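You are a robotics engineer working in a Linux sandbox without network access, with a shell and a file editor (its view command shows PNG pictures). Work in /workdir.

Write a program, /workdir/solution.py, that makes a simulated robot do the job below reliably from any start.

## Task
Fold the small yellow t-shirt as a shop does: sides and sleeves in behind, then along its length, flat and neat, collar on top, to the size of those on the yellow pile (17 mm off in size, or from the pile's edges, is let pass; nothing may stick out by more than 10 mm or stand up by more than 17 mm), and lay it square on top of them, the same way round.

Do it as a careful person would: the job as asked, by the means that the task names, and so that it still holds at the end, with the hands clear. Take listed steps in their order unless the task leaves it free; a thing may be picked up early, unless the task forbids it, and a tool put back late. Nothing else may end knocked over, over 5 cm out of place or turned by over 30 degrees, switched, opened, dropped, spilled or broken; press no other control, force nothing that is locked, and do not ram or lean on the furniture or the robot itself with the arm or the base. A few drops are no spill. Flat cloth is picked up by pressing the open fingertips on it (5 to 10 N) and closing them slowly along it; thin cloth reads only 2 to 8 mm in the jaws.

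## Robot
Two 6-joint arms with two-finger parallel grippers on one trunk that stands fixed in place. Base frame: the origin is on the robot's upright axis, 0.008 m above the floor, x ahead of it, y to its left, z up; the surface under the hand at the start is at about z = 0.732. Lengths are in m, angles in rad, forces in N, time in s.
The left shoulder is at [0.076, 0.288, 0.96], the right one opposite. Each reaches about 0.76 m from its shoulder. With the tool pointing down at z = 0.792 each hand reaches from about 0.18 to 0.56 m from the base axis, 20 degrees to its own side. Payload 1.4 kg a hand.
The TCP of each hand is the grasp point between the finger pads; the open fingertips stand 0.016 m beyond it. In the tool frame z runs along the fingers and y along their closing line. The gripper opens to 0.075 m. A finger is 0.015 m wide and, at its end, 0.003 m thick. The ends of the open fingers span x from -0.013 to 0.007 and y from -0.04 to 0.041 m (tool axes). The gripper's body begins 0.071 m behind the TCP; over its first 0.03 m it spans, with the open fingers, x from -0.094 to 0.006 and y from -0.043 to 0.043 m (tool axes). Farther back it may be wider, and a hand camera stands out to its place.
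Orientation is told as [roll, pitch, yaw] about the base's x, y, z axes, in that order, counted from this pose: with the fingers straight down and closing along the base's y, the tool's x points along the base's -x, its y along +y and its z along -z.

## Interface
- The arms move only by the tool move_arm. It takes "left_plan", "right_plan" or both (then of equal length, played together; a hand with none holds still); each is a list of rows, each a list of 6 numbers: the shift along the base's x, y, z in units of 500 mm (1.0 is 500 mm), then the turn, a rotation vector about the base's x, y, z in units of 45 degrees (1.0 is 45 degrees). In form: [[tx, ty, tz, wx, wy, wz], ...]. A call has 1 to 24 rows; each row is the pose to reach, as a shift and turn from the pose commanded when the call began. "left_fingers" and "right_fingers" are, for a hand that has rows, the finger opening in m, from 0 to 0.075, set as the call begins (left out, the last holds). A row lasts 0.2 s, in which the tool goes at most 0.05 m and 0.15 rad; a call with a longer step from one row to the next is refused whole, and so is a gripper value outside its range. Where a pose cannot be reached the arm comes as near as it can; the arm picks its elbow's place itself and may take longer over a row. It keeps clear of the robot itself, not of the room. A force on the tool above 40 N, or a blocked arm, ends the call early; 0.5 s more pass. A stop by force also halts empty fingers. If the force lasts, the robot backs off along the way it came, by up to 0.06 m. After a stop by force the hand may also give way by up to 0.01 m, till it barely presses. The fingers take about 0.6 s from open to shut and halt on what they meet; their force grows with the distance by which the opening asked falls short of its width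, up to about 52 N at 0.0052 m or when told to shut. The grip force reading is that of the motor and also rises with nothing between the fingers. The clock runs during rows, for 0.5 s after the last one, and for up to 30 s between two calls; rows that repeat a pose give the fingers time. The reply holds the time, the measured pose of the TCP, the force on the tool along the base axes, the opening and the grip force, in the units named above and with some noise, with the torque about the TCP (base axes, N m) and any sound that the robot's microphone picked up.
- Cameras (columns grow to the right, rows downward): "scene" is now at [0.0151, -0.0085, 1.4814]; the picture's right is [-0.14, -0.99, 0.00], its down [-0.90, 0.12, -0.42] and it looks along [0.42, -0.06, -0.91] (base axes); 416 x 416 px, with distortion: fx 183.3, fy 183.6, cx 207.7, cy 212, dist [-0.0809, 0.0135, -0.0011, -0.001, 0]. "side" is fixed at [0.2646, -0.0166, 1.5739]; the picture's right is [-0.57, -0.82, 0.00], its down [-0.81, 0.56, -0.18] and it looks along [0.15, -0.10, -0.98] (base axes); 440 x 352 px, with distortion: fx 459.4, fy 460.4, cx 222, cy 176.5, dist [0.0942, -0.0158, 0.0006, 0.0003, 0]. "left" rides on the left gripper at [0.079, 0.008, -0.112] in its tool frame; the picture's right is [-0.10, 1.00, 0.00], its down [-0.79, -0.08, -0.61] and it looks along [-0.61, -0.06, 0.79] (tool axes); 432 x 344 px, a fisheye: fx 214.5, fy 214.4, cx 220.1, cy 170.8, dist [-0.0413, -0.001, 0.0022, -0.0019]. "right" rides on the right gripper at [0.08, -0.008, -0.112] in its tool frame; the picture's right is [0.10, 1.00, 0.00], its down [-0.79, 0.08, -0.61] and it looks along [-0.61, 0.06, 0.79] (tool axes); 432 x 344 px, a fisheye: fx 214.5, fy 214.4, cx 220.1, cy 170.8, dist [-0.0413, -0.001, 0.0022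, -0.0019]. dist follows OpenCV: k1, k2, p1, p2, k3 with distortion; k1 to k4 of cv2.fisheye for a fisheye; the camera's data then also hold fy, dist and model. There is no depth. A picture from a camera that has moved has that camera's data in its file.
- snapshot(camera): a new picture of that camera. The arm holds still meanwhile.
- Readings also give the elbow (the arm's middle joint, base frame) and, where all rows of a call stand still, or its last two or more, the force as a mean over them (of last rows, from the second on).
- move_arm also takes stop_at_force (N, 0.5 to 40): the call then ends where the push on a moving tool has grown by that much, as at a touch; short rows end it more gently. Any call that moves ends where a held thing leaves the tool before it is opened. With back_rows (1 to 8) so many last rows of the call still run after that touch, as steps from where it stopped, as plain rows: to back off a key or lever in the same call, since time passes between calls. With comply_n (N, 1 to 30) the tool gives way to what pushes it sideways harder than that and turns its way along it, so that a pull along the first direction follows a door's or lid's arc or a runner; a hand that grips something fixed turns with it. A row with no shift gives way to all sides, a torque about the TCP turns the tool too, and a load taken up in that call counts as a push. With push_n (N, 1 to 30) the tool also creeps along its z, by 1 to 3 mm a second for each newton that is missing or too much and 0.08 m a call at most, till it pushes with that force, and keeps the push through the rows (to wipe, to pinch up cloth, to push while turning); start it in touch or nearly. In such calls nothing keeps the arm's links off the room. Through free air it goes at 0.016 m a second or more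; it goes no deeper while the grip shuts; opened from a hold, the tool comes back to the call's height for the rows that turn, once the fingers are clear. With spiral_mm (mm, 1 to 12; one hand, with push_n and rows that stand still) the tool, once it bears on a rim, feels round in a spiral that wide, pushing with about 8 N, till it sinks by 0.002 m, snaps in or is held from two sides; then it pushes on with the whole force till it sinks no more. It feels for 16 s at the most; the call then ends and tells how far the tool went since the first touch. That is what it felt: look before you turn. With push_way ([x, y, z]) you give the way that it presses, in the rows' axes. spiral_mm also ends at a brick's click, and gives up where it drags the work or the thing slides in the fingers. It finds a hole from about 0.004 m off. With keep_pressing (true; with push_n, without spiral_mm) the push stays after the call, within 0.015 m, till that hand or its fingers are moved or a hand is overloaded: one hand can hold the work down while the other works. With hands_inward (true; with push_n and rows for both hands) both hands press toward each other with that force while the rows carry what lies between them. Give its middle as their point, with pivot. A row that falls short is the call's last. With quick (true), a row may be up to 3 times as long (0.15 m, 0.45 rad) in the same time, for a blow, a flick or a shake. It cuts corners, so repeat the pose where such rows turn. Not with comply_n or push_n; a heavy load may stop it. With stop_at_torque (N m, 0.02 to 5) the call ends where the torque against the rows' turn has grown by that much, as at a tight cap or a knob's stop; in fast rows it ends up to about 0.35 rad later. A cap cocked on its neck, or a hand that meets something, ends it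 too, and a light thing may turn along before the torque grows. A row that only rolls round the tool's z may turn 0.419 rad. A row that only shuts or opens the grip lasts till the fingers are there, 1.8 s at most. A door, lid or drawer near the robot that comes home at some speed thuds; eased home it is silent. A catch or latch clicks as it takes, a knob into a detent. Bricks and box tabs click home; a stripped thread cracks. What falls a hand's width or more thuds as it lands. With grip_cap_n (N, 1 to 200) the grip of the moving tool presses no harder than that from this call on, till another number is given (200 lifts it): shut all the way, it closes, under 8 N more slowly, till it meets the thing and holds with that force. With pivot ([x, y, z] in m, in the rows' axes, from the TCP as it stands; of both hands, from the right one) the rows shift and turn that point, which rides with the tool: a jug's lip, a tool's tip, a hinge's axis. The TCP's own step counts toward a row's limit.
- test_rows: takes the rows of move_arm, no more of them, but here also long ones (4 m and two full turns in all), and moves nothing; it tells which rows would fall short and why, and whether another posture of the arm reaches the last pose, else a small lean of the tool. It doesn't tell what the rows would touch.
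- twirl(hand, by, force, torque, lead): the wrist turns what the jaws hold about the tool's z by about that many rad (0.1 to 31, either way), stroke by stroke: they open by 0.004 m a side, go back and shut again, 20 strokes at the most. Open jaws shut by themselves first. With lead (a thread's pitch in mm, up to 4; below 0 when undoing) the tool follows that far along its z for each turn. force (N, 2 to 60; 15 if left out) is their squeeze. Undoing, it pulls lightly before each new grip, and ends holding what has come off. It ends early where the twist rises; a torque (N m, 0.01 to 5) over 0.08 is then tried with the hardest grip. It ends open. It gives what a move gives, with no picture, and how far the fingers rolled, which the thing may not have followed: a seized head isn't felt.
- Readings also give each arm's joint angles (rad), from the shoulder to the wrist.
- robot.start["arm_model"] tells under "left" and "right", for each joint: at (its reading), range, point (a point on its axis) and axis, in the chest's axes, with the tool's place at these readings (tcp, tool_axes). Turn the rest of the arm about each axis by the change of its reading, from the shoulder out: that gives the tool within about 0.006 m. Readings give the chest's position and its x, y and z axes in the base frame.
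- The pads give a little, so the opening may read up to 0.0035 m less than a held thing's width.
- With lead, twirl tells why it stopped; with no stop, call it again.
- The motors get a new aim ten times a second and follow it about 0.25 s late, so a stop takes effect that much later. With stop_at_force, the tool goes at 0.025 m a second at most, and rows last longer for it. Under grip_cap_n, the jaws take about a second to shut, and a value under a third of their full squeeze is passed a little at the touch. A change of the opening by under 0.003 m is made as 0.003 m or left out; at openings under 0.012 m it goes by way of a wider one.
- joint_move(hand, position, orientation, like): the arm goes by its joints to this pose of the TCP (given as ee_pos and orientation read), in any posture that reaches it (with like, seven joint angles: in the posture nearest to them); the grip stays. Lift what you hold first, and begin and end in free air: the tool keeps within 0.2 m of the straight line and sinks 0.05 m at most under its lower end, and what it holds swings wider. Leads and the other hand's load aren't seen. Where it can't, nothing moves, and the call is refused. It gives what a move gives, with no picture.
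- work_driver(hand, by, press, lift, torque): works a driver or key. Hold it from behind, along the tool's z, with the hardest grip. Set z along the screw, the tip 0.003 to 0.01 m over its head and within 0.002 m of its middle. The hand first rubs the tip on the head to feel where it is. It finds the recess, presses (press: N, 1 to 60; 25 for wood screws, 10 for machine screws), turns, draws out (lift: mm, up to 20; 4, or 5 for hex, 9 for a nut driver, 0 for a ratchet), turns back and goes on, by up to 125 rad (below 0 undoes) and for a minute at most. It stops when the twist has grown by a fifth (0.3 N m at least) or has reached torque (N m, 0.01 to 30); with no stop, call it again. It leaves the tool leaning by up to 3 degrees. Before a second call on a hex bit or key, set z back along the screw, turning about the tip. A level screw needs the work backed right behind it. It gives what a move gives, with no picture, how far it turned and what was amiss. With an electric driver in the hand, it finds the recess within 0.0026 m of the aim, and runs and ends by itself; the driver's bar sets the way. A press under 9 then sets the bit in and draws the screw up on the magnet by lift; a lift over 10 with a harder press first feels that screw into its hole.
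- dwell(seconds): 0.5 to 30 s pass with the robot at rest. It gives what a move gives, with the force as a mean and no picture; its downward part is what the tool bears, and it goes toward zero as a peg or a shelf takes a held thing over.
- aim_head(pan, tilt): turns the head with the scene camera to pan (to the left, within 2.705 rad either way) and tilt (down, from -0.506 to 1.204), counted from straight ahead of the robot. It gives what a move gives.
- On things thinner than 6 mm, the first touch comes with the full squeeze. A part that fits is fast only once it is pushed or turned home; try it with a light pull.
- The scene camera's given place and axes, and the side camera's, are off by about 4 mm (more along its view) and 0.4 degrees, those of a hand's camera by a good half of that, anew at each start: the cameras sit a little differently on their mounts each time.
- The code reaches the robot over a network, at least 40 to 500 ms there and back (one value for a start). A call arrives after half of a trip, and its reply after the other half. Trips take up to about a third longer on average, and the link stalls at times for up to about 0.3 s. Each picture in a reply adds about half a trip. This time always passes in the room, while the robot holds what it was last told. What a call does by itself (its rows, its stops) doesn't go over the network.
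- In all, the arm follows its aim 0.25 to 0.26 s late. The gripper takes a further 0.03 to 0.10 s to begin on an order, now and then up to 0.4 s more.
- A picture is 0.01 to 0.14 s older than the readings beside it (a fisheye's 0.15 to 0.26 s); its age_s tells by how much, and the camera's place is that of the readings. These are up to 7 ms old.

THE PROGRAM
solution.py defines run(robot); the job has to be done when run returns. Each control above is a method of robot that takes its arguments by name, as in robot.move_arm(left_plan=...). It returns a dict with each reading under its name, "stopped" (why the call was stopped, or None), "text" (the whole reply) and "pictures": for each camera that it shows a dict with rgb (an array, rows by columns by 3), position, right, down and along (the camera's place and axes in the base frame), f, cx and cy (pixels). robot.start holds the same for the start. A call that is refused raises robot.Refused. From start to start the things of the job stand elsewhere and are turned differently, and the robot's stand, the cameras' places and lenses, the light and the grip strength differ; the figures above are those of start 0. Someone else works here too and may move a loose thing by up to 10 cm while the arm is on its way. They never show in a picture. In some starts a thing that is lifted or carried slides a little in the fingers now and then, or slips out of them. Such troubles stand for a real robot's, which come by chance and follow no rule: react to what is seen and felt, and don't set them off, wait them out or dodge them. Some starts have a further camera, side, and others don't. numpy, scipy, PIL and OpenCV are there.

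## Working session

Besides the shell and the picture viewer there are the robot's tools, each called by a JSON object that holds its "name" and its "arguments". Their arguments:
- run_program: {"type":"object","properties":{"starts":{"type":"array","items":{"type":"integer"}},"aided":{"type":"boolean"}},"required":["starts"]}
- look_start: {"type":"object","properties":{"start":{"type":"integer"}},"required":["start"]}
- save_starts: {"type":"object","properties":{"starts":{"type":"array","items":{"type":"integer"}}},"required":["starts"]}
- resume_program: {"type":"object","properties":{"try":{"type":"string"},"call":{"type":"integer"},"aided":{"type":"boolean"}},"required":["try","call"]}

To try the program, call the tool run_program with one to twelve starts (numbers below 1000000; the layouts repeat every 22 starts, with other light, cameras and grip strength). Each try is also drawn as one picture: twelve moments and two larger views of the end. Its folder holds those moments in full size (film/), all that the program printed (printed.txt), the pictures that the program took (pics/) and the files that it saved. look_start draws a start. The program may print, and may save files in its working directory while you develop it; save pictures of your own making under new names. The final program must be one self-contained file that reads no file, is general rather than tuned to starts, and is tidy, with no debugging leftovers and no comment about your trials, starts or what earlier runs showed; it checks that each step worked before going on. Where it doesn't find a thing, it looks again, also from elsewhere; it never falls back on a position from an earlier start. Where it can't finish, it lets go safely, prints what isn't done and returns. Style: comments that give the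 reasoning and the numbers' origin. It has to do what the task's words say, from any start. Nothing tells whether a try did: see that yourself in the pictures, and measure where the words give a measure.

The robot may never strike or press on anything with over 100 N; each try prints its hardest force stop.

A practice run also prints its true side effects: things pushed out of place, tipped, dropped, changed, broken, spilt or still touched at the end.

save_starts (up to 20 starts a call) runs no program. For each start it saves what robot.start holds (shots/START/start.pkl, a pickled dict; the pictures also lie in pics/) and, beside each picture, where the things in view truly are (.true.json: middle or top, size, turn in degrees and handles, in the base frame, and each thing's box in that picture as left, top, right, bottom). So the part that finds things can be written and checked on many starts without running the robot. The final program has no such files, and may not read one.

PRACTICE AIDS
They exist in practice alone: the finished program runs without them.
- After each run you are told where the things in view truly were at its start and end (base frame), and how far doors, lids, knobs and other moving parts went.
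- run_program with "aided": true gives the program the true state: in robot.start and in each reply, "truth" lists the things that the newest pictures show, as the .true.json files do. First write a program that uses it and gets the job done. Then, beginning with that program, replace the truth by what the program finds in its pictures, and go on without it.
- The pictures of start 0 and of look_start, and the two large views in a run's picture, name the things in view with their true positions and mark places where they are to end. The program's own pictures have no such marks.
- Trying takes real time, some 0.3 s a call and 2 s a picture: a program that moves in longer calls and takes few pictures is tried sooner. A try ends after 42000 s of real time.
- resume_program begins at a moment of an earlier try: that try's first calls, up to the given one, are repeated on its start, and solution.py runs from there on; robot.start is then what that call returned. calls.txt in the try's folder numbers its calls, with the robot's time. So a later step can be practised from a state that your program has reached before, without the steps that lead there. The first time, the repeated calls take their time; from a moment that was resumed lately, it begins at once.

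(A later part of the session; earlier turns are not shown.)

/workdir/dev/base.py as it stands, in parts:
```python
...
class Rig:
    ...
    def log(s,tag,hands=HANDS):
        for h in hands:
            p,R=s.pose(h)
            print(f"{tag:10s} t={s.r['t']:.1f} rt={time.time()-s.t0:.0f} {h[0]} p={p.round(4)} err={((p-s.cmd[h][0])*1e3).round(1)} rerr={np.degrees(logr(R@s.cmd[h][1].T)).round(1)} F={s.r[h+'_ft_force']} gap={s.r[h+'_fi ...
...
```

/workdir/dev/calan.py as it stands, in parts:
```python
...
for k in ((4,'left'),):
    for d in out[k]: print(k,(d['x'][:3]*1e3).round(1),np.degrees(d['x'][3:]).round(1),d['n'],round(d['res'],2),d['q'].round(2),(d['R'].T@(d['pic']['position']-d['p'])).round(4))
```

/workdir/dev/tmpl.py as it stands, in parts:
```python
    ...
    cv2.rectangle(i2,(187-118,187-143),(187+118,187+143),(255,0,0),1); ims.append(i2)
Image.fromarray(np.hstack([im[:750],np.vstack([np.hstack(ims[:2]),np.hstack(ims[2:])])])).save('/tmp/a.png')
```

```bash
cd /workdir && mkdir -p src && cat > src/a_geom.py <<'EOF'
import cv2
import numpy as np
from scipy.ndimage import map_coordinates
from scipy.optimize import least_squares
from scipy.spatial.transform import Rotation


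class Trouble(Exception):
    """A step failed in a way that the program cannot put right."""


# ---------------------------------------------------------------------------
# Geometry and the arms' kinematics
# ---------------------------------------------------------------------------

HANDS = ("left", "right")
SIDE = {"left": 1.0, "right": -1.0}
OTHER = {"left": "right", "right": "left"}
UP = np.array([0.0, 0.0, 1.0])
DOWN = np.diag([-1.0, 1.0, -1.0])       # the tool's axes at orientation [0, 0, 0]
TIP = np.array([-0.003, 0.0, 0.016])    # middle of the finger ends, in tool axes

# Lengths and ranges are those of arm_model, written for the six moving joints:
# swing, shoulder, elbow, wrist pitch, wrist yaw, roll.
UPPER_ARM, FOREARM, WRIST = 0.264, np.array([0.245, 0.0, 0.06]), 0.074
HAND = np.array([0.1663, 0.0, -0.044])
FLANGE = np.array([[0.0, 0.0, 1.0], [0.0, 1.0, 0.0], [-1.0, 0.0, 0.0]])
JOINT_LOW = np.array([-2.5, -1.536, 0.035, -1.536, -1.536, -2.059])
JOINT_HIGH = np.array([2.5, 2.059, 3.054, 1.536, 1.536, 2.059])


def rot_x(a):
    c, s = np.cos(a), np.sin(a)
    return np.array([[1, 0, 0], [0, c, -s], [0, s, c]])


def rot_y(a):
    c, s = np.cos(a), np.sin(a)
    return np.array([[c, 0, s], [0, 1, 0], [-s, 0, c]])


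def rot_z(a):
    c, s = np.cos(a), np.sin(a)
    return np.array([[c, -s, 0], [s, c, 0], [0, 0, 1]])


def rot(vector):
    return cv2.Rodrigues(np.asarray(vector, float))[0]


def rot_vector(matrix):
    return Rotation.from_matrix(matrix).as_rotvec()


def unit(v):
    return v / np.linalg.norm(v, axis=-1, keepdims=True).clip(1e-12)


def wrap(angle):
    return (angle + np.pi) % (2 * np.pi) - np.pi


def shoulder(hand):
    return np.array([0.06, 0.3 * SIDE[hand], 0.96])


def forward(hand, q):
    """The arm's joints (shoulder, elbow, wrist pitch, wrist centre), TCP and tool axes."""
    swing = rot_z(q[0])
    upper = swing @ rot_y(q[1])
    fore = upper @ rot_y(q[2] - np.pi / 2)
    wrist = fore @ rot_y(q[3])
    flange = wrist @ rot_z(q[4]) @ rot_x(q[5])
    joints = shoulder(hand) + np.cumsum(
        [0.02 * swing[:, 0], UPPER_ARM * upper[:, 2], fore @ FOREARM, WRIST * wrist[:, 0]], axis=0)
    return joints, joints[3] + flange @ HAND, flange @ FLANGE


def inverse(hand, tcp, axes):
    """Joint angles for a TCP pose, and the margin (rad) to the nearest limit; below 0: out of reach."""
    flange = axes @ FLANGE.T
    centre = tcp - flange @ HAND - shoulder(hand)
    swing = np.arctan2(centre[1], centre[0])
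    m = rot_z(-swing) @ flange
    pitch = np.arctan2(-m[2, 0], m[0, 0])
    out = np.hypot(centre[0], centre[1]) - 0.02 - WRIST * np.cos(pitch)
    up = centre[2] + WRIST * np.sin(pitch)
    fore, span = np.hypot(FOREARM[0], FOREARM[2]), np.hypot(out, up)
    bend = np.arccos(np.clip((span**2 - UPPER_ARM**2 - fore**2) / (2 * UPPER_ARM * fore), -1, 1))
    lift = np.arctan2(out, up) - np.arctan2(fore * np.sin(bend), UPPER_ARM + fore * np.cos(bend))
    elbow = bend + np.arctan2(FOREARM[2], FOREARM[0])
    q = np.array([swing, lift, elbow, pitch - lift - elbow + np.pi / 2,
                  np.arcsin(np.clip(m[1, 0], -1, 1)), np.arctan2(-m[1, 2], m[1, 1])])
    # A centimetre short of the stretched arm counts like 0.1 rad short of a stop.
    return q, min((q - JOINT_LOW).min(), (JOINT_HIGH - q).min(), 10 * (UPPER_ARM + fore - span))


class Frame:
    """A thing's place on the table: u runs toward its collar, v to the left of that, w up."""

    def __init__(self, x, y, z, yaw):
        self.origin, self.yaw, self.axes = np.array([x, y, z], float), yaw, rot_z(yaw)

    def at(self, u, v, w=0.0):
        return self.origin + np.stack(np.broadcast_arrays(u, v, w), -1) @ self.axes.T

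    def local(self, points):
        return (points - self.origin) @ self.axes
EOF
cat > src/b_vision.py <<'EOF'


# ---------------------------------------------------------------------------
# Pictures
# ---------------------------------------------------------------------------

# The flat shirt's pattern (u from the hem, v from the middle; measured in a picture
# from above): hem corner, armpit, the cuff's two ends, shoulder seam, collar.
HALF_PATTERN = [(-0.002, 0.167), (0.259, 0.168), (0.247, 0.204), (0.338, 0.262), (0.352, 0.246),
                (0.393, 0.176), (0.406, 0.149), (0.437, 0.071), (0.451, 0.054), (0.438, 0.031)]
PATTERN = np.array(HALF_PATTERN + [(0.4345, 0.0)] + [(u, -v) for u, v in HALF_PATTERN[::-1]])
CLOTH_EDGE = 0.003      # height of the flat shirt's visible edge over the table


def outline_points(polygon, step=0.008):
    """Points along a clockwise polygon, and its outward normals there."""
    points, normals = [], []
    for a, b in zip(polygon, np.roll(polygon, -1, 0)):
        count = max(1, int(np.linalg.norm(b - a) / step))
        along = unit(b - a)
        points += [a + (b - a) * (k + 0.5) / count for k in range(count)]
        normals += [(-along[1], along[0])] * count
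    return np.array(points), np.array(normals)


class View:
    """A picture, its camera's pose (columns of axes: right, down, along) and its colour classes."""

    def __init__(self, picture):
        self.lens = picture
        self.rgb = np.asarray(picture["rgb"], np.float32)
        self.told = (np.array(picture["position"], float),
                     np.array([picture[k] for k in ("right", "down", "along")], float).T)
        self.pose = self.told
        # Logarithms make the measures blind to brightness; the offset calms dark, grainy pixels.
        red, green, blue = np.moveaxis(np.log(cv2.GaussianBlur(self.rgb, (0, 0), 0.6) + 12), -1, 0)
        self.warmth = red - blue                # cloth and wood; not the grey robot or room
        tint = 2 * green - red - blue           # cloth about 0.63, wood about 0.15
        warm = tint[self.warmth > 0.35]
        cloth, wood = warm[warm > 0.4], warm[warm <= 0.4]
        level = (np.median(cloth) + np.median(wood)) / 2 if min(len(cloth), len(wood)) > 300 else 0.4
        self.yellow = tint - level              # above 0 on yellow cloth

    def project(self, points, pose=None):
        """Pixel (column, row) of each point; far outside the picture where the lens can't see it."""
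        position, axes = pose or self.pose
        x, y, z = np.moveaxis((points - position) @ axes, -1, 0)
        k = self.lens["dist"]
        radius = np.hypot(x, y).clip(1e-9)
        angle = np.arctan2(radius, z)
        if self.lens["model"] == "fisheye":
            t = angle**2
            scale = angle * (1 + t * (k[0] + t * (k[1] + t * (k[2] + t * k[3])))) / radius
            col, row, seen = x * scale, y * scale, angle < 1.35
        else:
            a, b = x / z.clip(0.02), y / z.clip(0.02)
            t = a * a + b * b
            scale = 1 + t * (k[0] + t * (k[1] + t * k[4]))
            col = a * scale + 2 * k[2] * a * b + k[3] * (t + 2 * a * a)
            row = b * scale + k[2] * (t + 2 * b * b) + 2 * k[3] * a * b
            seen = angle < 1.08
        pixels = np.stack([self.lens["f"] * col + self.lens["cx"], self.lens["fy"] * row + self.lens["cy"]], -1)
        return np.where(seen[..., None], pixels, -1e3)

    @staticmethod
    def sample(image, pixels, outside=np.nan):
        return map_coordinates(image, [pixels[..., 1], pixels[..., 0]], order=1, cval=outside)

    def classes(self, points):
        """+1 where a point shows yellow cloth, -1 where it shows the table, 0 where it is hidden."""
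        pixels = self.project(points)
        yellow, warm = self.sample(self.yellow, pixels, -1.0), self.sample(self.warmth, pixels, 0.0)
        return np.where(yellow > 0, 1.0, np.where(warm > 0.35, -1.0, 0.0))

    def edges(self, points, normals, reach):
        """Look across a predicted outline, reach pixels each way, for where cloth gives way to table.

        Returns the points that have such an edge, the edge's pixels and its normals in the picture.
        """
        pixels = self.project(points)
        along = self.project(points + 0.001 * np.cross(UP, normals)) - pixels
        across = unit(along[:, ::-1] * [-1, 1])
        across *= np.sign(np.sum((self.project(points + 0.001 * normals) - pixels) * across, 1))[:, None]
        steps = np.arange(-reach, reach + 0.1, 0.5)
        line = self.sample(self.yellow, pixels[:, None] + steps[:, None] * across[:, None])
        cost = np.where((line[:, :-1] > 0) & (line[:, 1:] <= 0), abs(steps[:-1]), np.inf)
        found = pixels + (steps[cost.argmin(1)] + 0.25)[:, None] * across
        good = np.isfinite(cost.min(1)) & (self.sample(self.warmth, found + 3 * across, 0.0) > 0.35)
        good &= (self.sample(self.yellow, found + 3 * across) < 0) & (self.sample(self.yellow, found - 3 * across) > 0)
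        points, found, across = points[good], found[good], across[good]
        # Blur mixes colours linearly, so the share of cloth colour summed across the edge
        # places it to a fraction of a pixel however sharp the camera is.
        steps = np.linspace(-2.5, 2.5, 11)
        line = self.sample(self.rgb @ np.float32([-1, 2, -1]), found[:, None] + steps[:, None] * across[:, None], 0.0)
        share = ((line - line[:, -1:]) / (line[:, :1] - line[:, -1:]).clip(1.0)).clip(-0.2, 1.2)
        return points, found + (0.5 * share.sum(1) - 2.75)[:, None] * across, across


def on_table(frame, polygon, height):
    """A polygon's outline points and normals, laid out in a frame."""
    points, normals = outline_points(polygon)
    return frame.at(*points.T, height), frame.at(*normals.T) - frame.origin


def fit_outline(view, polygon, frame, height, reaches=(8, 4, 3)):
    """Shift and turn a frame until the polygon lies on the cloth's edges. Also the share that does."""
    total = len(outline_points(polygon)[0])
    for reach in reaches:
        points, found, across = view.edges(*on_table(frame, polygon, height), reach)
        if len(points) < 0.2 * total:
            return frame, 0.0
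        local, z = frame.local(points), frame.origin[2]

        def misfit(x):
            return np.sum((view.project(Frame(x[0], x[1], z, x[2]).at(*local.T)) - found) * across, 1)

        fit = least_squares(misfit, [*frame.origin[:2], frame.yaw], loss="soft_l1", f_scale=0.5)
        frame = Frame(fit.x[0], fit.x[1], z, fit.x[2])
    return frame, np.sum(abs(fit.fun) < 1.0) / total


def search_shirt(view, table):
    """Try the pattern at every place and turn on the table; returns the best frame and its fit."""
    cell, middle, half = 0.008, 0.225, 44       # the pattern fits in 44 cells round its middle
    xs, ys = np.arange(-0.2, 1.25, cell), np.arange(-1.1, 1.1, cell)
    seen = view.classes(Frame(0, 0, table, 0).at(xs[:, None], ys, CLOTH_EDGE)).astype(np.float32)
    best = (-np.inf,)
    for yaw in np.radians(np.arange(-180, 180, 5)):
        corners = (PATTERN - [middle, 0]) @ rot_z(yaw)[:2, :2].T / cell + half
        inside = cv2.fillPoly(np.zeros((2 * half + 1,) * 2, np.float32), [np.int32(corners[:, ::-1].round())], 1.0)
        score = cv2.matchTemplate(seen, 2 * inside - cv2.dilate(inside, np.ones((7, 7))), cv2.TM_CCORR)
        i, j = np.unravel_index(score.argmax(), score.shape)
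        best = max(best, (score[i, j], xs[i + half], ys[j + half], yaw))
    _, x, y, yaw = best
    return fit_outline(view, PATTERN, Frame(x - middle * np.cos(yaw), y - middle * np.sin(yaw), table, yaw), CLOTH_EDGE)


# ---------------------------------------------------------------------------
# Calibration
# ---------------------------------------------------------------------------

class Calibration:
    """Turns readings into true poses.

    The hands lie up to 2 cm and 6 degrees from where they are read, too much for pinching an edge.
    The flat shirt is a target of known shape that all cameras see, so one fit over a dozen pictures
    ties the head camera, both arms and the table together.
    """

    # Expected size of each error (m, rad). The camera mounts' are from the robot's description.
    HEAD_SPREAD = [0.004, 0.004, 0.006] + [0.007] * 3
    ARM_SPREAD = ([0.0025] * 3 + [0.005] * 3                    # the hand camera's mount
                  + [0.02, 0.005, 0.005, 0.01, 0.02]            # the arm's mount: shift and tilt
                  + [0.01, 0.03, 0.02, 0.07, 0.04, 0.05]        # the joints' zeros
                  + [0.02])                                     # the wrist's sag under the hand

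    def __init__(self):
        self.table = 0.738      # "about 0.732", give or take a centimetre: only a first guess
        self.errors = {"scene": np.zeros(6), "left": np.zeros(18), "right": np.zeros(18)}

    def true_pose(self, hand, tcp, axes, errors=None):
        """Where the TCP and tool axes are when they read so."""
        e = self.errors[hand] if errors is None else errors
        q = inverse(hand, tcp, axes)[0]
        _, model_tcp, model_axes = forward(hand, q)
        sag = e[17] * np.sin(q[4]) * np.cos(q[1] + q[2] + q[3])
        _, true_tcp, true_axes = forward(hand, q + e[11:17] + [0, 0, 0, 0, sag, 0])
        tilt = rot([e[9], e[10], 0.0])
        true_tcp = shoulder(hand) + e[6:9] + tilt @ (true_tcp - shoulder(hand))
        return tcp + true_tcp - model_tcp, tilt @ true_axes @ model_axes.T @ axes

    def command(self, hand, tip, axes):
        """The TCP pose to command so that the fingertips truly come to this pose."""
        goal = tip - axes @ TIP
        tcp, ask = goal, axes
        for _ in range(3):
            true_tcp, true_axes = self.true_pose(hand, tcp, ask)
            tcp, ask = tcp + goal - true_tcp, ask @ true_axes.T @ axes
        return tcp, rot(rot_vector(ask))

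    def camera_pose(self, camera, view, reading, errors=None):
        e = self.errors[camera] if errors is None else errors
        position, axes = view.told
        if camera in HANDS:
            true_tcp, true_axes = self.true_pose(camera, *reading, e)
            turn = true_axes @ reading[1].T
            position, axes = true_tcp + turn @ (position - reading[0]), turn @ axes
        return position + axes @ e[:3], axes @ rot(e[3:6])

    @staticmethod
    def match(view, shirt):
        """Move one camera freely until the pattern lies on the shirt; returns the edges found, or None."""
        points, normals = on_table(shirt, PATTERN, CLOTH_EDGE)
        position, axes = view.pose
        rim = np.stack([points - 0.012 * normals, points + 0.012 * normals])
        best = (-np.inf,)
        for a in np.arange(-0.2, 0.21, 0.025):
            for b in np.arange(-0.2, 0.21, 0.025):
                view.pose = position, axes @ rot([a, b, 0.0])
                inner, outer = view.classes(rim)
                best = max(best, (inner.sum() - outer.sum() - 50 * np.hypot(a, b), a, b))

        def pose(x):
            return position + x[:3], axes @ rot(x[3:])

        x = np.array([0, 0, 0, best[1], best[2], 0.0])
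        for reach in (16, 12, 8, 5, 3):
            view.pose = pose(x)
            seen, found, across = view.edges(points, normals, reach)
            if len(seen) < 50:
                return None

            def misfit(x):
                return np.append(np.sum((view.project(seen, pose(x)) - found) * across, 1), x[:3] / 0.02)

            fit = least_squares(misfit, x, loss="soft_l1", f_scale=max(0.5, reach / 10))
            x = fit.x
        close = abs(fit.fun[:-3]) < 1.5
        return (shirt.local(seen[close]), found[close], across[close]) if close.mean() > 0.75 else None

    def solve(self, shots, shirt):
        """Fit all errors and the shirt's place to shots of (camera, view, reading, edges)."""
        parts = {"scene": slice(4, 10), "left": slice(10, 28), "right": slice(28, 46)}
        spread = np.array(self.HEAD_SPREAD + 2 * self.ARM_SPREAD)

        def misfit(x):
            frame, rows = Frame(*x[:4]), []
            for camera, view, reading, (local, found, across) in shots:
                pose = self.camera_pose(camera, view, reading, x[parts[camera]])
                # The head is stiff; a hand's pictures also carry the play in its joints.
                weight = 2.0 if camera == "scene" else 0.4
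                rows.append(weight * np.sum((view.project(frame.at(*local.T), pose) - found) * across, 1))
            return np.concatenate(rows + [x[4:] / spread])

        start = np.concatenate([shirt.origin, [shirt.yaw]] + [self.errors[c] for c in parts])
        fit = least_squares(misfit, start, x_scale=np.append([0.01] * 4, spread), max_nfev=8)
        self.errors = {camera: fit.x[part] for camera, part in parts.items()}
        self.table = fit.x[2]
        return Frame(*fit.x[:4]), np.sqrt(np.mean(fit.fun**2))
EOF
cat > dev/caltest.py <<'EOF'
import pickle,time
exec(open('/workdir/src/a_geom.py').read()); exec(open('/workdir/src/b_vision.py').read())
np.set_printoptions(suppress=True,linewidth=220)
ref=pickle.load(open('/tmp/cal.pkl','rb'))
for s in (4,19,13,41,8):
    t0=time.time()
    truth,scene,data=pickle.load(open(f'runs/006_start{s}/cal.pkl','rb')); t=truth[0]
    c=np.array(t['own_corners']); o=(c[0]+c[1])/2; v=(c[1]-c[0]+c[2]-c[3]); T=Frame(o[0],o[1],o[2]-0.003,np.arctan2(v[1],v[0])-np.pi/2)
    cal=Calibration(); shirt,share=search_shirt(View(scene[0]),cal.table)
    shots=[]
    for p in scene[:3]:
        v=View(p); shots.append(('scene',v,None,cal.match(v,shirt)))
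    for h in HANDS:
        for k,(hh,r,pic,q) in enumerate([d for d in data if d[0]==h][:7]):
            rd=(np.array(r[h+'_ee_pos']),Rotation.from_euler('xyz',r[h+'_orientation']).as_matrix()@DOWN)
            v=View(pic); v.pose=cal.camera_pose(h,v,rd); m=cal.match(v,shirt)
            if m is None: print('nomatch'); continue
            shots.append((h,v,rd,m))
            if k==0: shirt,rms=cal.solve(shots,shirt)
    shirt,rms=cal.solve(shots,shirt)
    print(s,round(share,2),round(rms,2),((shirt.origin-T.origin)*1e3).round(1),round(np.degrees(shirt.yaw-T.yaw),2),'time',round(time.time()-t0,1))
    for h in HANDS:
        E=[]
        for d in ref[(s,h)]:
            if d['res']>0.32 or d['n']<105: continue
            p,R=cal.true_pose(h,d['p'],d['R']); 
            E.append([*(shirt.local(p)-T.local(d['p']+d['x'][:3]))*1e3,*np.degrees(rot_vector(shirt.axes.T@R@(T.axes.T@rot(d['x'][3:])@d['R']).T))])
        print('   ',h,np.mean(E,0).round(1),np.std(E,0).round(1),(cal.errors[h][:3]*1e3).round(1),cal.errors[h][17].round(3))
EOF
python3 dev/caltest.py
```

```text
nomatch
nomatch
nomatch
4 0.79 0.29 [ 4.5  0.7 -4.7] -0.08 time 1.6
    left [ 2.2  1.  -1.6  0.5  0.4 -0.1] [1.9 1.3 1.8 0.5 0.3 0.2] [-2.   1.1 -1.7] 0.006
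    right [ 3.   1.4 -1.5 -0.3  0.4 -0.1] [2.5 2.6 1.6 0.4 0.4 0.2] [ 1.  -1.  -4.1] 0.016
nomatch
nomatch
nomatch
nomatch
nomatch
nomatch
19 1.0 0.26 [ 2.9 -1.5 -4.6] 0.01 time 1.5
    left [-0.4 -0.6  0.4 -0.1 -0.1  0. ] [3.3 2.4 2.5 0.4 0.3 0.3] [-0.1 -2.4 -1.3] -0.001
    right [ 1.4  0.1  0.1 -0.2  0.7 -0. ] [1.1 2.  1.3 0.4 0.5 0.2] [-0.5  0.9 -0.4] 0.013
nomatch
nomatch
nomatch
nomatch
13 0.98 0.3 [ 4.8 -0.8 -3.4] 0.02 time 1.5
    left [ 1.  -0.9 -2.2 -0.   0.2 -0. ] [3.6 2.3 1.9 0.5 0.3 0.6] [-1.4  1.  -2.1] 0.005
    right [ 0.   1.   0.4 -0.1  0.2  0. ] [1.7 1.9 1.6 0.3 0.2 0.2] [-0.3 -1.4 -0.7] 0.009Traceback (most recent call last):
  File "/workdir/dev/caltest.py", line 19, in <module>
    if k==0: shirt,rms=cal.solve(shots,shirt)
                       ~~~~~~~~~^^^^^^^^^^^^^
  File "<string>", line 236, in solve
    return func(*args, **kwargs)
    vector_fun = VectorFunction(
        fun_wrapped,
    ...<6 lines>...
        workers=workers
    )
    self._update_fun()
    ~~~~~~~~~~~~~~~~^^
    self.f = self.fun_wrapped(xp_copy(self.x))
             ~~~~~~~~~~~~~~~~^^^^^^^^^^^^^^^^^
    return np.atleast_1d(self.fun(x))
                         ~~~~~~~~^^^
    return self.f(x, *self.args, **self.kwargs)
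           ~~~~~~^^^^^^^^^^^^^^^^^^^^^^^^^^^^^^
  File "<string>", line 228, in misfit
TypeError: cannot unpack non-iterable NoneType object
```

```bash
cd /workdir && cat > dev/dbg.py <<'EOF'
import pickle,time
from PIL import Image
exec(open('/workdir/src/a_geom.py').read()); exec(open('/workdir/src/b_vision.py').read().replace("x = fit.x\n","x = fit.x; LOG.append((len(seen),np.median(abs(fit.fun)).round(2),fit.nfev,fit.status))\n"))
ims=[]
for s in (19,41):
    truth,scene,data=pickle.load(open(f'runs/006_start{s}/cal.pkl','rb'))
    cal=Calibration(); shirt,share=search_shirt(View(scene[0]),cal.table)
    for pic in scene[:3]+[d[2] for d in data[:8]]:
        LOG=[]
        v=View(pic); m=cal.match(v,shirt)
        if m is None:
            print([tuple(map(float,l)) for l in LOG])
            im=pic['rgb'].copy()
            for p in v.project(on_table(shirt,PATTERN,0.003)[0]): cv2.circle(im,tuple(np.int32(p)),1,(255,0,0),-1)
            ims.append(cv2.resize(im,(432,344)))
Image.fromarray(np.hstack(ims[:4])).save('/tmp/a.png')
EOF
python3 dev/dbg.py
```

```text
[(204.0, 0.75, 2.0, 4.0), (202.0, 0.75, 2.0, 2.0), (202.0, 0.75, 2.0, 2.0), (202.0, 0.75, 2.0, 2.0), (202.0, 0.75, 2.0, 2.0)]
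```

```bash
cd /workdir && python3 - <<'EOF'
a=open('src/a_geom.py').read()
a=a.replace("from scipy.optimize import least_squares\n","")
a=a.replace('''def shoulder(hand):''','''def best_fit(misfit, x, outlier=np.inf, rounds=5):
    """Gauss-Newton least squares in which misfits beyond outlier count for little."""
    x = np.array(x, float)
    for _ in range(rounds):
        r = misfit(x)
        slope = np.stack([(misfit(x + step) - r) / 1e-6 for step in 1e-6 * np.eye(len(x))], 1)
        weight = 1 / np.sqrt(1 + (r / outlier) ** 2)
        x = x - np.linalg.lstsq(slope * weight[:, None], r * weight, rcond=1e-6)[0]
    return x, misfit(x)


def shoulder(hand):''')
open('src/a_geom.py','w').write(a)
b=open('src/b_vision.py').read()
b=b.replace('''        fit = least_squares(misfit, [*frame.origin[:2], frame.yaw], loss="soft_l1", f_scale=0.5)
        frame = Frame(fit.x[0], fit.x[1], z, fit.x[2])
    return frame, np.sum(abs(fit.fun) < 1.0) / total''','''        x, rest = best_fit(misfit, [*frame.origin[:2], frame.yaw], outlier=reach / 4)
        frame = Frame(x[0], x[1], z, x[2])
    return frame, np.sum(abs(rest) < 1.0) / total''')
b=b.replace('''            fit = least_squares(misfit, x, loss="soft_l1", f_scale=max(0.5, reach / 10))
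            x = fit.x
        close = abs(fit.fun[:-3]) < 1.5''','''            x, rest = best_fit(misfit, x, outlier=reach / 4)
        close = abs(rest[:-3]) < 1.5''')
b=b.replace('''        fit = least_squares(misfit, start, x_scale=np.append([0.01] * 4, spread), max_nfev=8)
        self.errors = {camera: fit.x[part] for camera, part in parts.items()}
        self.table = fit.x[2]
        return Frame(*fit.x[:4]), np.sqrt(np.mean(fit.fun**2))''','''        x, rest = best_fit(misfit, start, rounds=3)
        self.errors = {camera: x[part] for camera, part in parts.items()}
        self.table = x[2]
        return Frame(*x[:4]), np.sqrt(np.mean(rest**2))''')
open('src/b_vision.py','w').write(b)
EOF
python3 dev/caltest.py; cd runs/004_start4/pics; python3 -c "
from PIL import Image
a=Image.open('017_right.png').crop((90,110,340,300)).resize((750,570),Image.LANCZOS)
b=Image.open('/workdir/shots/0/pics/000_side.png').crop((0,120,250,310)).resize((750,570),Image.LANCZOS)
m=Image.new('RGB',(1500,570)); m.paste(a,(0,0)); m.paste(b,(750,0)); m.save('/tmp/a.png')"
```

```text
4 0.79 0.27 [ 4.5  0.5 -4.3] -0.09 time 1.4
    left [ 1.3  1.  -1.5  0.5  0.4 -0. ] [1.9 1.5 1.8 0.5 0.3 0.2] [-1.8  1.  -1.1] -0.003
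    right [ 3.2  2.2 -2.5 -0.4  0.4 -0.1] [2.7 2.6 1.6 0.4 0.4 0.2] [ 0.8 -1.1 -5.1] 0.017
19 1.0 0.26 [ 2.7 -1.5 -4.4] 0.04 time 1.5
    left [ 0.8 -0.7 -0.7  0.  -0.  -0. ] [3.3 2.4 2.5 0.5 0.3 0.3] [-0.6 -1.9 -2.8] -0.002
    right [ 0.7  0.  -0.3 -0.3  0.4 -0.1] [1.2 1.9 1.1 0.4 0.4 0.2] [-0.7 -0.3 -0.5] 0.019
13 0.98 0.28 [ 4.4 -1.1 -3.5] -0.01 time 1.4
    left [ 0.5  0.9 -2.8  0.   0.2 -0. ] [3.5 2.4 2.  0.5 0.3 0.6] [-2.   1.5 -1.2] -0.0
    right [ 0.3  0.9 -0.2 -0.1  0.2  0. ] [1.8 1.8 1.6 0.3 0.2 0.2] [-0.5 -1.  -1.1] 0.015
41 0.66 0.28 [ 3.  -1.4 -4.1] 0.07 time 1.3
    left [ 1.4 -1.7 -4.6  0.  -0.  -0. ] [3.9 2.6 2.8 0.4 0.4 0.2] [-0.3 -0.  -6.2] 0.004
    right [ 1.4  0.3 -1.8 -0.2  0.4 -0. ] [1.8 2.2 1.3 0.4 0.4 0.3] [ 0.5  0.4 -1.7] 0.02
8 0.98 0.26 [ 4.1 -0.1 -3.8] 0.01 time 1.5
    left [ 0.7 -2.  -1.4  0.3  0.3 -0.1] [2.4 1.9 2.1 0.4 0.3 0.4] [ 1.5  0.1 -2.6] 0.007
    right [-0.  -0.9  0.4 -0.1  0.3  0.1] [2.3 2.  1.5 0.3 0.4 0.3] [ 1.6 -1.4  1.1] 0.007
```

View /tmp/a.png

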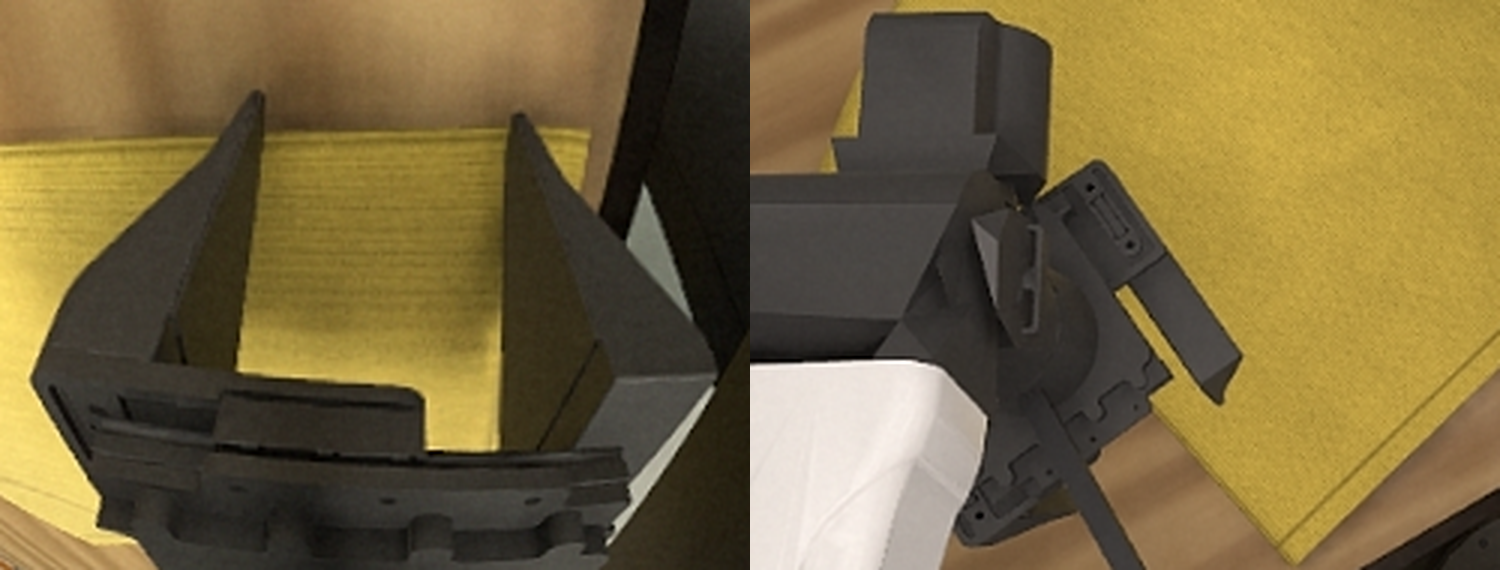

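```bash
cd /workdir && cat > dev/tips.py <<'EOF'
import pickle,time
from PIL import Image
exec(open('/workdir/src/a_geom.py').read()); exec(open('/workdir/src/b_vision.py').read())
np.set_printoptions(suppress=True,linewidth=220)
out={h:[] for h in HANDS}; ims=[]
for s in range(24):
    d=pickle.load(open(f'shots/{s}/start.pkl','rb'))
    for h in HANDS:
        v=View(d['pictures'][h]); p=np.array(d[h+'_ee_pos']); R=Rotation.from_euler('xyz',d[h+'_orientation']).as_matrix()@DOWN
        tips=[]
        for sg in (-1,1):
            c=v.project(p+R@[0.005,sg*0.0385,0.016]).astype(int); w=v.rgb[c[1]-16:c[1]+17,c[0]-16:c[0]+17,0]
            w=cv2.resize(w,None,fx=4,fy=4,interpolation=cv2.INTER_CUBIC)
            m=w<(np.median(w)+np.percentile(w,3))/2
            n,l,st,_=cv2.connectedComponentsWithStats(m.astype(np.uint8)); m=l==1+st[1:,4].argmax()
            r,cc=np.nonzero(m); top=r.min(); tips.append([(cc[r<top+6].mean()+.5)/4-.5+c[0]-16,top/4-.5+c[1]-16])
        tips=np.array(tips)
        x,r=best_fit(lambda x:(v.project(p+(x+np.array([[0,-.0385,0],[0,.0385,0]]))@R.T)-tips).ravel(),[0,0,0.016])
        out[h].append(np.r_[x*1e3,abs(r).max()])
    if s in (4,18):
        # side view of a finger's inner face
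        X,Z=np.meshgrid(np.arange(-.1,.03,.0003),np.arange(-.09,.03,.0003))
        for sg in (-1,1):
            uv=v.project(p+np.stack([X,np.full_like(X,sg*.0375),Z],-1)@R.T).astype(np.float32)
            im=cv2.remap((255*(v.rgb/255)**.5).astype(np.uint8),uv[...,0],uv[...,1],cv2.INTER_CUBIC); cv2.circle(im,(333,300),3,(255,0,0),-1); ims.append(im)
for h in HANDS: a=np.array(out[h]); print(h,np.median(a,0).round(1),a.std(0).round(1)); print(a[[4,19,13,8]].round(1))
Image.fromarray(np.hstack(ims)).save('/tmp/a.png')
EOF
python3 dev/tips.py
```

```text
left [ 7.5  1.  12.9  0.1] [1.9 1.9 2.4 0.1]
[[ 9.6  2.3 11.2  0.2]
 [ 5.4  0.6  9.8  0.2]
 [ 9.2  2.4 13.   0.2]
 [ 7.5 -1.1 10.8  0.2]]
right [ 8.6 -0.7 12.4  0.1] [1.9 1.1 2.3 0.1]
[[ 5.3 -0.9 16.6  0.1]
 [ 8.7  0.2 12.3  0.1]
 [ 6.1 -0.  14.9  0.2]
 [ 8.8 -2.3 12.2  0.1]]
```

View /tmp/a.png

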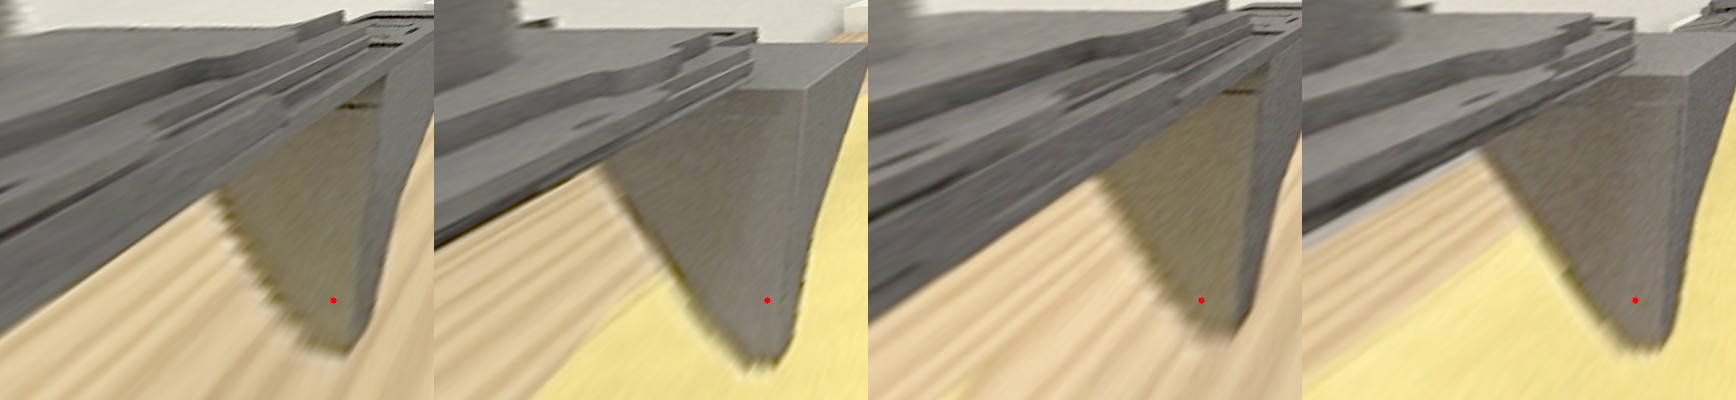

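```bash
cd /workdir && python3 - <<'EOF'
a=open('src/a_geom.py').read()
a=a.replace("TIP = np.array([-0.003, 0.0, 0.016])    # middle of the finger ends, in tool axes","TIP = np.array([0.001, 0.0, 0.016])     # between the fingers' pointed ends, in tool axes")
open('src/a_geom.py','w').write(a)
b=open('src/b_vision.py').read()
b=b.replace('''        self.errors = {"scene": np.zeros(6), "left": np.zeros(18), "right": np.zeros(18)}
''','''        self.errors = {"scene": np.zeros(6), "left": np.zeros(18), "right": np.zeros(18)}
        self.fingertips = []
''')
b=b.replace('''    @staticmethod
    def match(view, shirt):''','''    def note_fingertips(self, hand, view, reading):
        """Find the open fingers' dark ends in their camera's picture: they tell how it sits on the hand."""
        # The points of the two ends that stand highest in the picture, in tool axes.
        ends = reading[0] + np.array([[0.008, -0.0385, 0.0127], [0.008, 0.0385, 0.0127]]) @ reading[1].T
        found = []
        for col, row in view.project(ends, view.told).astype(int) - 16:
            patch = cv2.resize(view.rgb[row:row + 33, col:col + 33, 0], None, fx=4, fy=4, interpolation=cv2.INTER_CUBIC)
            dark = patch < (np.median(patch) + np.percentile(patch, 3)) / 2
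            _, labels, stats, _ = cv2.connectedComponentsWithStats(np.uint8(dark))
            rows, cols = np.nonzero(labels == 1 + stats[1:, cv2.CC_STAT_AREA].argmax())
            if rows.min() == 0 or dark.mean() > 0.35:       # something else that is dark lies behind it
                return
            found.append([col + cols[rows < rows.min() + 6].mean() / 4 - 0.375, row + rows.min() / 4 - 0.5])
        self.fingertips.append((hand, view, ends, np.array(found)))

    @staticmethod
    def match(view, shirt):''')
b=b.replace('''            return np.concatenate(rows + [x[4:] / spread])''','''            for hand, view, ends, found in self.fingertips:
                e, (position, axes) = x[parts[hand]], view.told
                rows.append((view.project(ends, (position + axes @ e[:3], axes @ rot(e[3:6]))) - found).ravel())
            return np.concatenate(rows + [x[4:] / spread])''')
open('src/b_vision.py','w').write(b)
EOF
cat > src/c_rig.py <<'EOF'


# ---------------------------------------------------------------------------
# Moving the arms
# ---------------------------------------------------------------------------

OPEN = 0.075
# Swung out to the sides, the arms hide neither the shirt nor the pile from the head.
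PARK = {"left": np.array([1.15, 0.15, 1.65, 1.3, 0.0, 0.0]), "right": np.array([-1.45, 0.15, 1.65, 1.3, 0.0, 0.0])}


def aim(yaw, pitch=0.0, lean=0.0):
    """Tool axes with the camera behind and the jaws closing across the heading yaw.

    pitch swings the fingers from straight down toward that heading, lean toward its left.
    """
    return rot_z(yaw) @ rot_x(lean) @ rot_y(-pitch) @ DOWN


class Rig:
    """The robot, moved by true fingertip poses (position, tool axes)."""

    def __init__(self, robot):
        self.robot, self.reply, self.cal = robot, robot.start, Calibration()
        self.asked = {}
        self.resync()

    def reading(self, hand):
        turn = Rotation.from_euler("xyz", self.reply[hand + "_orientation"]).as_matrix()
        return np.array(self.reply[hand + "_ee_pos"], float), turn @ DOWN

    def gap(self, hand):
        return self.reply[hand + "_finger_gap"]

    def resync(self, hands=HANDS):
        """Rows count from the commanded pose, which stops and pushing change; at rest in free air it is the reading."""
        self.asked.update({hand: self.reading(hand) for hand in hands})

    def tip(self, hand, commanded=False):
        tcp, axes = self.cal.true_pose(hand, *(self.asked[hand] if commanded else self.reading(hand)))
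        return tcp + axes @ TIP, axes

    def look(self, camera="scene"):
        view = View(self.robot.snapshot(camera=camera)["pictures"][camera])
        view.pose = self.cal.camera_pose(camera, view, self.reading(camera) if camera in HANDS else None)
        return view

    def face(self, point):
        """Turn the head to a point; the head is 0.74 m above the table."""
        tilt = np.arctan2(0.74, np.hypot(point[0], point[1]))
        self.reply = self.robot.aim_head(pan=float(np.arctan2(point[1], point[0])), tilt=float(min(tilt, 1.2)))

    def play(self, paths, fingers=None, **options):
        """Run lists of commanded TCP poses, 24 rows to a call. Returns why it stopped, or None."""
        count = max(map(len, paths.values()))
        for first in range(0, count, 24):
            call = dict(options)
            for hand, path in paths.items():
                rows = (path + path[-1:] * (count - len(path)))[first:first + 24]
                tcp, axes = self.asked[hand]
                call[hand + "_plan"] = [np.append((p - tcp) / 0.5, rot_vector(a @ axes.T) / (np.pi / 4)).tolist()
                                        for p, a in rows]
                if fingers is not None and first == 0:
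                    call[hand + "_fingers"] = float(fingers)
            self.reply = self.robot.move_arm(**call)
            self.asked.update({hand: path[:first + 24][-1] for hand, path in paths.items()})
            if self.reply["stopped"]:
                self.resync(paths)
                return self.reply["stopped"]
        return None

    def follow(self, paths, step=0.02, fingers=None, rest=0, **options):
        """Lead the fingertips through equally many poses per hand, at most step metres to a row."""
        corners = {hand: [self.asked[hand]] + [self.cal.command(hand, *pose) for pose in path]
                   for hand, path in paths.items()}
        rows = {hand: [] for hand in paths}
        for k in range(min(map(len, paths.values()))):
            legs = {hand: (c[k + 1][0] - c[k][0], rot_vector(c[k + 1][1] @ c[k][1].T)) for hand, c in corners.items()}
            count = 1 + int(max(max(np.linalg.norm(shift) / step, np.linalg.norm(turn) / 0.14)
                                for shift, turn in legs.values()))
            for hand, (shift, turn) in legs.items():
                tcp, axes = corners[hand][k]
                rows[hand] += [(tcp + s * shift, rot(s * turn) @ axes) for s in np.arange(1, count + 1) / count]
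        return self.play({hand: r + r[-1:] * rest for hand, r in rows.items()}, fingers, **options)

    def go(self, goals, **options):
        return self.follow({hand: [pose] for hand, pose in goals.items()}, **options)

    def stay(self, hands, rows=1, fingers=None, **options):
        return self.play({hand: [self.asked[hand]] * rows for hand in hands}, fingers, **options)

    def joints_for(self, hand, tip, axes):
        return inverse(hand, *self.cal.command(hand, tip, axes))

    def swing(self, goals, fingers=None):
        """Go through free air to these joint angles, evenly in all joints, so that no limit is met on the way."""
        starts = {hand: inverse(hand, *self.asked[hand])[0] for hand in goals}
        for count in range(1, 80):
            paths = {hand: [forward(hand, q)[1:] for q in np.linspace(starts[hand], goal, count + 1)]
                     for hand, goal in goals.items()}
            if all(np.linalg.norm(b[0] - a[0]) < 0.045 and np.linalg.norm(rot_vector(b[1] @ a[1].T)) < 0.14
                   for path in paths.values() for a, b in zip(path, path[1:])):
                break
        stopped = self.play({hand: path[1:] + path[-1:] for hand, path in paths.items()}, fingers)
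        if stopped:
            raise Trouble("an arm was stopped on its way: " + stopped)

    def travel(self, goals, fingers=None):
        self.swing({hand: self.joints_for(hand, *pose)[0] for hand, pose in goals.items()}, fingers)

    def park(self, hands=HANDS):
        self.swing({hand: PARK[hand] for hand in hands})
EOF
cat > src/d_cal.py <<'EOF'


def calibrate(rig):
    """Find the flat shirt and use it to calibrate the cameras and arms. Returns its frame."""
    cal = rig.cal = Calibration()
    shirt, share = search_shirt(rig.look(), cal.table)
    middle, shots = shirt.at(0.23, 0.0), []

    def shoot(camera):
        view = rig.look(camera)
        reading = rig.reading(camera) if camera in HANDS else None
        edges = cal.match(view, shirt)
        if edges is not None:
            shots.append((camera, view, reading, edges))
            if reading:
                cal.note_fingertips(camera, view, reading)

    for aside in (-0.45, 0.25, -0.1):
        rig.face(middle + [0.0, aside, 0.0])
        shoot("scene")
    for hand in HANDS:
        toward = middle - shoulder(hand)
        bearing = np.arctan2(toward[1], toward[0])
        for k, (swing, reach, height, pitch, lean, roll) in enumerate(CALIBRATION_POSES):
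            s = SIDE[hand]
            arm = Frame(*shoulder(hand)[:2], cal.table, bearing + s * swing)
            rig.travel({hand: (arm.at(reach, 0.0, height), aim(arm.yaw, pitch, s * lean) @ rot_z(s * roll))})
            shoot(hand)
            if k == 0:
                shirt, _ = cal.solve(shots, shirt)
        rig.park([hand])
    shirt, misfit = cal.solve(shots, shirt)
    return shirt, misfit, len(shots)


# Swing from the bearing of the shirt, reach, height, pitch, lean and roll: spread over the poses of the work.
CALIBRATION_POSES = [(0.2, 0.40, 0.20, 0.15, 0.0, 0.0), (0.4, 0.52, 0.11, 0.45, 0.1, 0.6),
                     (0.3, 0.33, 0.11, 0.1, -0.3, 1.1), (0.0, 0.42, 0.10, 0.1, 0.2, 0.2),
                     (0.0, 0.58, 0.12, 0.55, 0.1, -0.4), (-0.45, 0.47, 0.11, 0.1, 0.1, -1.1),
                     (-0.3, 0.30, 0.11, 0.45, 0.2, -1.0), (0.1, 0.26, 0.15, 0.4, -0.1, 0.0)]
EOF
cat > dev/hooks.py <<'EOF'

# ---- development hooks ----
import os, time, pickle
START=int(os.getcwd().split('start')[-1].split('_')[0]) if 'start' in os.getcwd() else -1
T0=time.time()
def LOG(*a):
    with open('log.txt','a') as f: print(*a,file=f)
np.set_printoptions(suppress=True,linewidth=200)
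CTX={'frame':None,'tag':'','n':0,'calls':0}
_play=Rig.play
def play(s,paths,fingers=None,**o):
    r=_play(s,paths,fingers,**o)
    F=CTX['frame']
    if F is not None:
        for h in paths:
            p,R=s.reading(h)
            LOG(f"{CTX['tag']:8s} t={s.reply['t']:.1f} rt={time.time()-T0:.0f} {h[0]} tip={(F.local(s.tip(h)[0])*1e3).round(1)} lag={((p-s.asked[h][0])*1e3).round(1)} {np.degrees(rot_vector(R@s.asked[h][1].T)).round(1)} F={s.reply[h+'_ft_force']} gap={s.gap(h)*1e3:.1f} gf={s.reply[h+'_finger_force']} m={inverse(h,p,R)[1]:.2f} {r or ''}")
    return r
Rig.play=play
def look(s,camera='scene'):
    r=s.robot.snapshot(camera=camera); view=View(r['pictures'][camera])
    view.pose=s.cal.camera_pose(camera,view,s.reading(camera) if camera in HANDS else None) if camera!='side' else view.told
    F=CTX['frame']
    if F is not None:
        CTX['n']+=1
        pickle.dump(dict(pic=r['pictures'][camera],pose=view.pose,frame=(*F.origin,F.yaw),truth=r.get('truth'),tips={h:s.tip(h) for h in HANDS}),open(f"v{CTX['n']:02d}_{camera}_{CTX['tag']}.pkl",'wb'))
        if r.get('truth') and camera=='scene':
            for t in r['truth']:
                if 'own_corners' in t: LOG('   truth',(F.local(np.array(t['own_corners']+[t['neck']]))*1e3).round().astype(int).tolist(),'top',round((t['top_z']-F.origin[2])*1e3))
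    return view
Rig.look=look
def tag(t): CTX['tag']=t
def save_state(rig,name,**kw):
    os.makedirs('/workdir/state',exist_ok=True)
    pickle.dump(dict(errors=rig.cal.errors,table=rig.cal.table,asked=rig.asked,t=rig.reply['t'],**kw),open(name+'.state','wb')); LOG('STATE',name,rig.reply['t'])
EOF
cat > dev/e3.py <<'EOF'
BASE=dict(cuff=(0.338,0.260),rho=0.0,op=0.04,out=0.006,a0=0.0,a1=0.0,k=0.8,hend=0.014,push=6,nu=0.035,beta=0.45)
VAR={19:{},
 41:dict(cuff=(0.30,0.238),rho=0.55,op=0.03,out=-0.004),
 63:dict(a0=0.12,a1=0.4),
 85:dict(cuff=(0.30,0.238),rho=0.55,a0=0.12,a1=0.4),
 107:dict(cuff=(0.315,0.247),rho=0.4,a0=0.08,a1=0.4,k=0.55,op=0.03),
 129:dict(cuff=(0.315,0.247),rho=0.4,a0=0.25,a1=0.4,k=0.95,op=0.03)}
def side_fold(rig,F,side,P,obs=True):
    far='left' if side>0 else 'right'; near=OTHER[far]
    spec={near:((P['nu'],0.167),0.0,0.0),far:(P['cuff'],P['rho'],P['beta'])}
    def pose(h,s,dz=0.0,din=0.0):
        (u,v),rho,beta=spec[h]; b=P['op']/2-P['out']; u+=b*np.sin(rho); v-=b*np.cos(rho)
        d=v-0.093; th=np.pi*s
        return F.at(u+din*np.sin(rho)*-1,side*(0.093+d*np.cos(th)-din*np.cos(rho)),P['k']*d*np.sin(th)+P['hend']*s+dz), aim(F.yaw+side*rho*np.cos(th),beta,-side*(P['a0']-(P['a0']+P['a1'])*s))
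    for h in HANDS: LOG(h,[round(rig.joints_for(h,*pose(h,s))[1],2) for s in (0,.25,.5,.75,1)])
    tag('over'); rig.travel({h:pose(h,0,0.09) for h in HANDS},fingers=P['op'])
    rig.go({h:pose(h,0,0.008+P['op']/2*np.sin(P['a0'])) for h in HANDS})
    tag('press'); rig.stay(HANDS,6,push_n=P['push'],push_way=[0,0,-1])
    if obs: rig.look(near); rig.look(far)
    tag('shut'); rig.stay(HANDS,5,fingers=0,push_n=P['push'],push_way=[0,0,-1])
    if obs: rig.look(near); rig.look(far)
    tag('lift'); rig.resync(); rig.go({h:pose(h,0.1,0.005) for h in HANDS},step=0.012); rig.resync()
    tag('mid'); rig.follow({h:[pose(h,s) for s in np.linspace(0.15,0.5,8)] for h in HANDS},step=0.03)
    if obs: rig.look(near); rig.look(far)
    tag('end'); rig.follow({h:[pose(h,s) for s in np.linspace(0.55,1,10)] for h in HANDS},step=0.03)
    if obs: rig.look(near); rig.look(far)
    tag('open'); rig.stay(HANDS,2,fingers=0.025)
    tag('away'); rig.follow({h:[pose(h,1,0.005,0.02),pose(h,1,0.07,0.025)] for h in HANDS})
    rig.look(near); rig.look(far)
    tag('park'); rig.park(); rig.look(); rig.look('side')
def run(robot):
    rig=Rig(robot); rig.park()
    F,mis,n=calibrate(rig); LOG('cal',mis,n,F.origin,F.yaw,rig.reply['t'],time.time()-T0); CTX['frame']=F
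    rig.look()
    P=dict(BASE,**VAR[START])
    side_fold(rig,F,-1,P); side_fold(rig,F,1,P,False)
EOF
cat > dev/mk.sh <<'EOF'
#!/bin/bash
cd /workdir; cat src/[a-y]_*.py dev/hooks.py "$@" > solution.py; python3 -c "import solution"
EOF
chmod +x dev/mk.sh; dev/mk.sh dev/e3.py; python3 -c "
from solution import *
for h in HANDS:
  for (swing, reach, height, pitch, lean, roll) in CALIBRATION_POSES:
    s=SIDE[h]; arm=Frame(*shoulder(h)[:2],0.738,-s*0.6+s*swing); R=aim(arm.yaw,pitch,s*lean)@rot_z(s*roll)
    q,m=inverse(h,arm.at(reach,0,height)-R@TIP,R); print(q.round(2),round(m,2))
  break
"
```

```text
[-0.4   0.53  1.23  1.22  0.   -0.  ] 0.31
[-0.29  0.75  1.31  0.64  0.13  0.56] 0.72
[-0.25  0.29  1.94  0.82 -0.3   1.12] 0.72
[-0.7   0.74  1.32  1.    0.21  0.12] 0.54
[-0.6   0.92  0.98  0.69  0.09 -0.35] 0.35
[-1.    0.83  1.1   1.1   0.09 -1.04] 0.43
[-0.89 -0.1   2.45  0.33  0.18 -0.9 ] 0.6
[-0.42 -0.22  2.34  0.63 -0.12  0.04] 0.71
```

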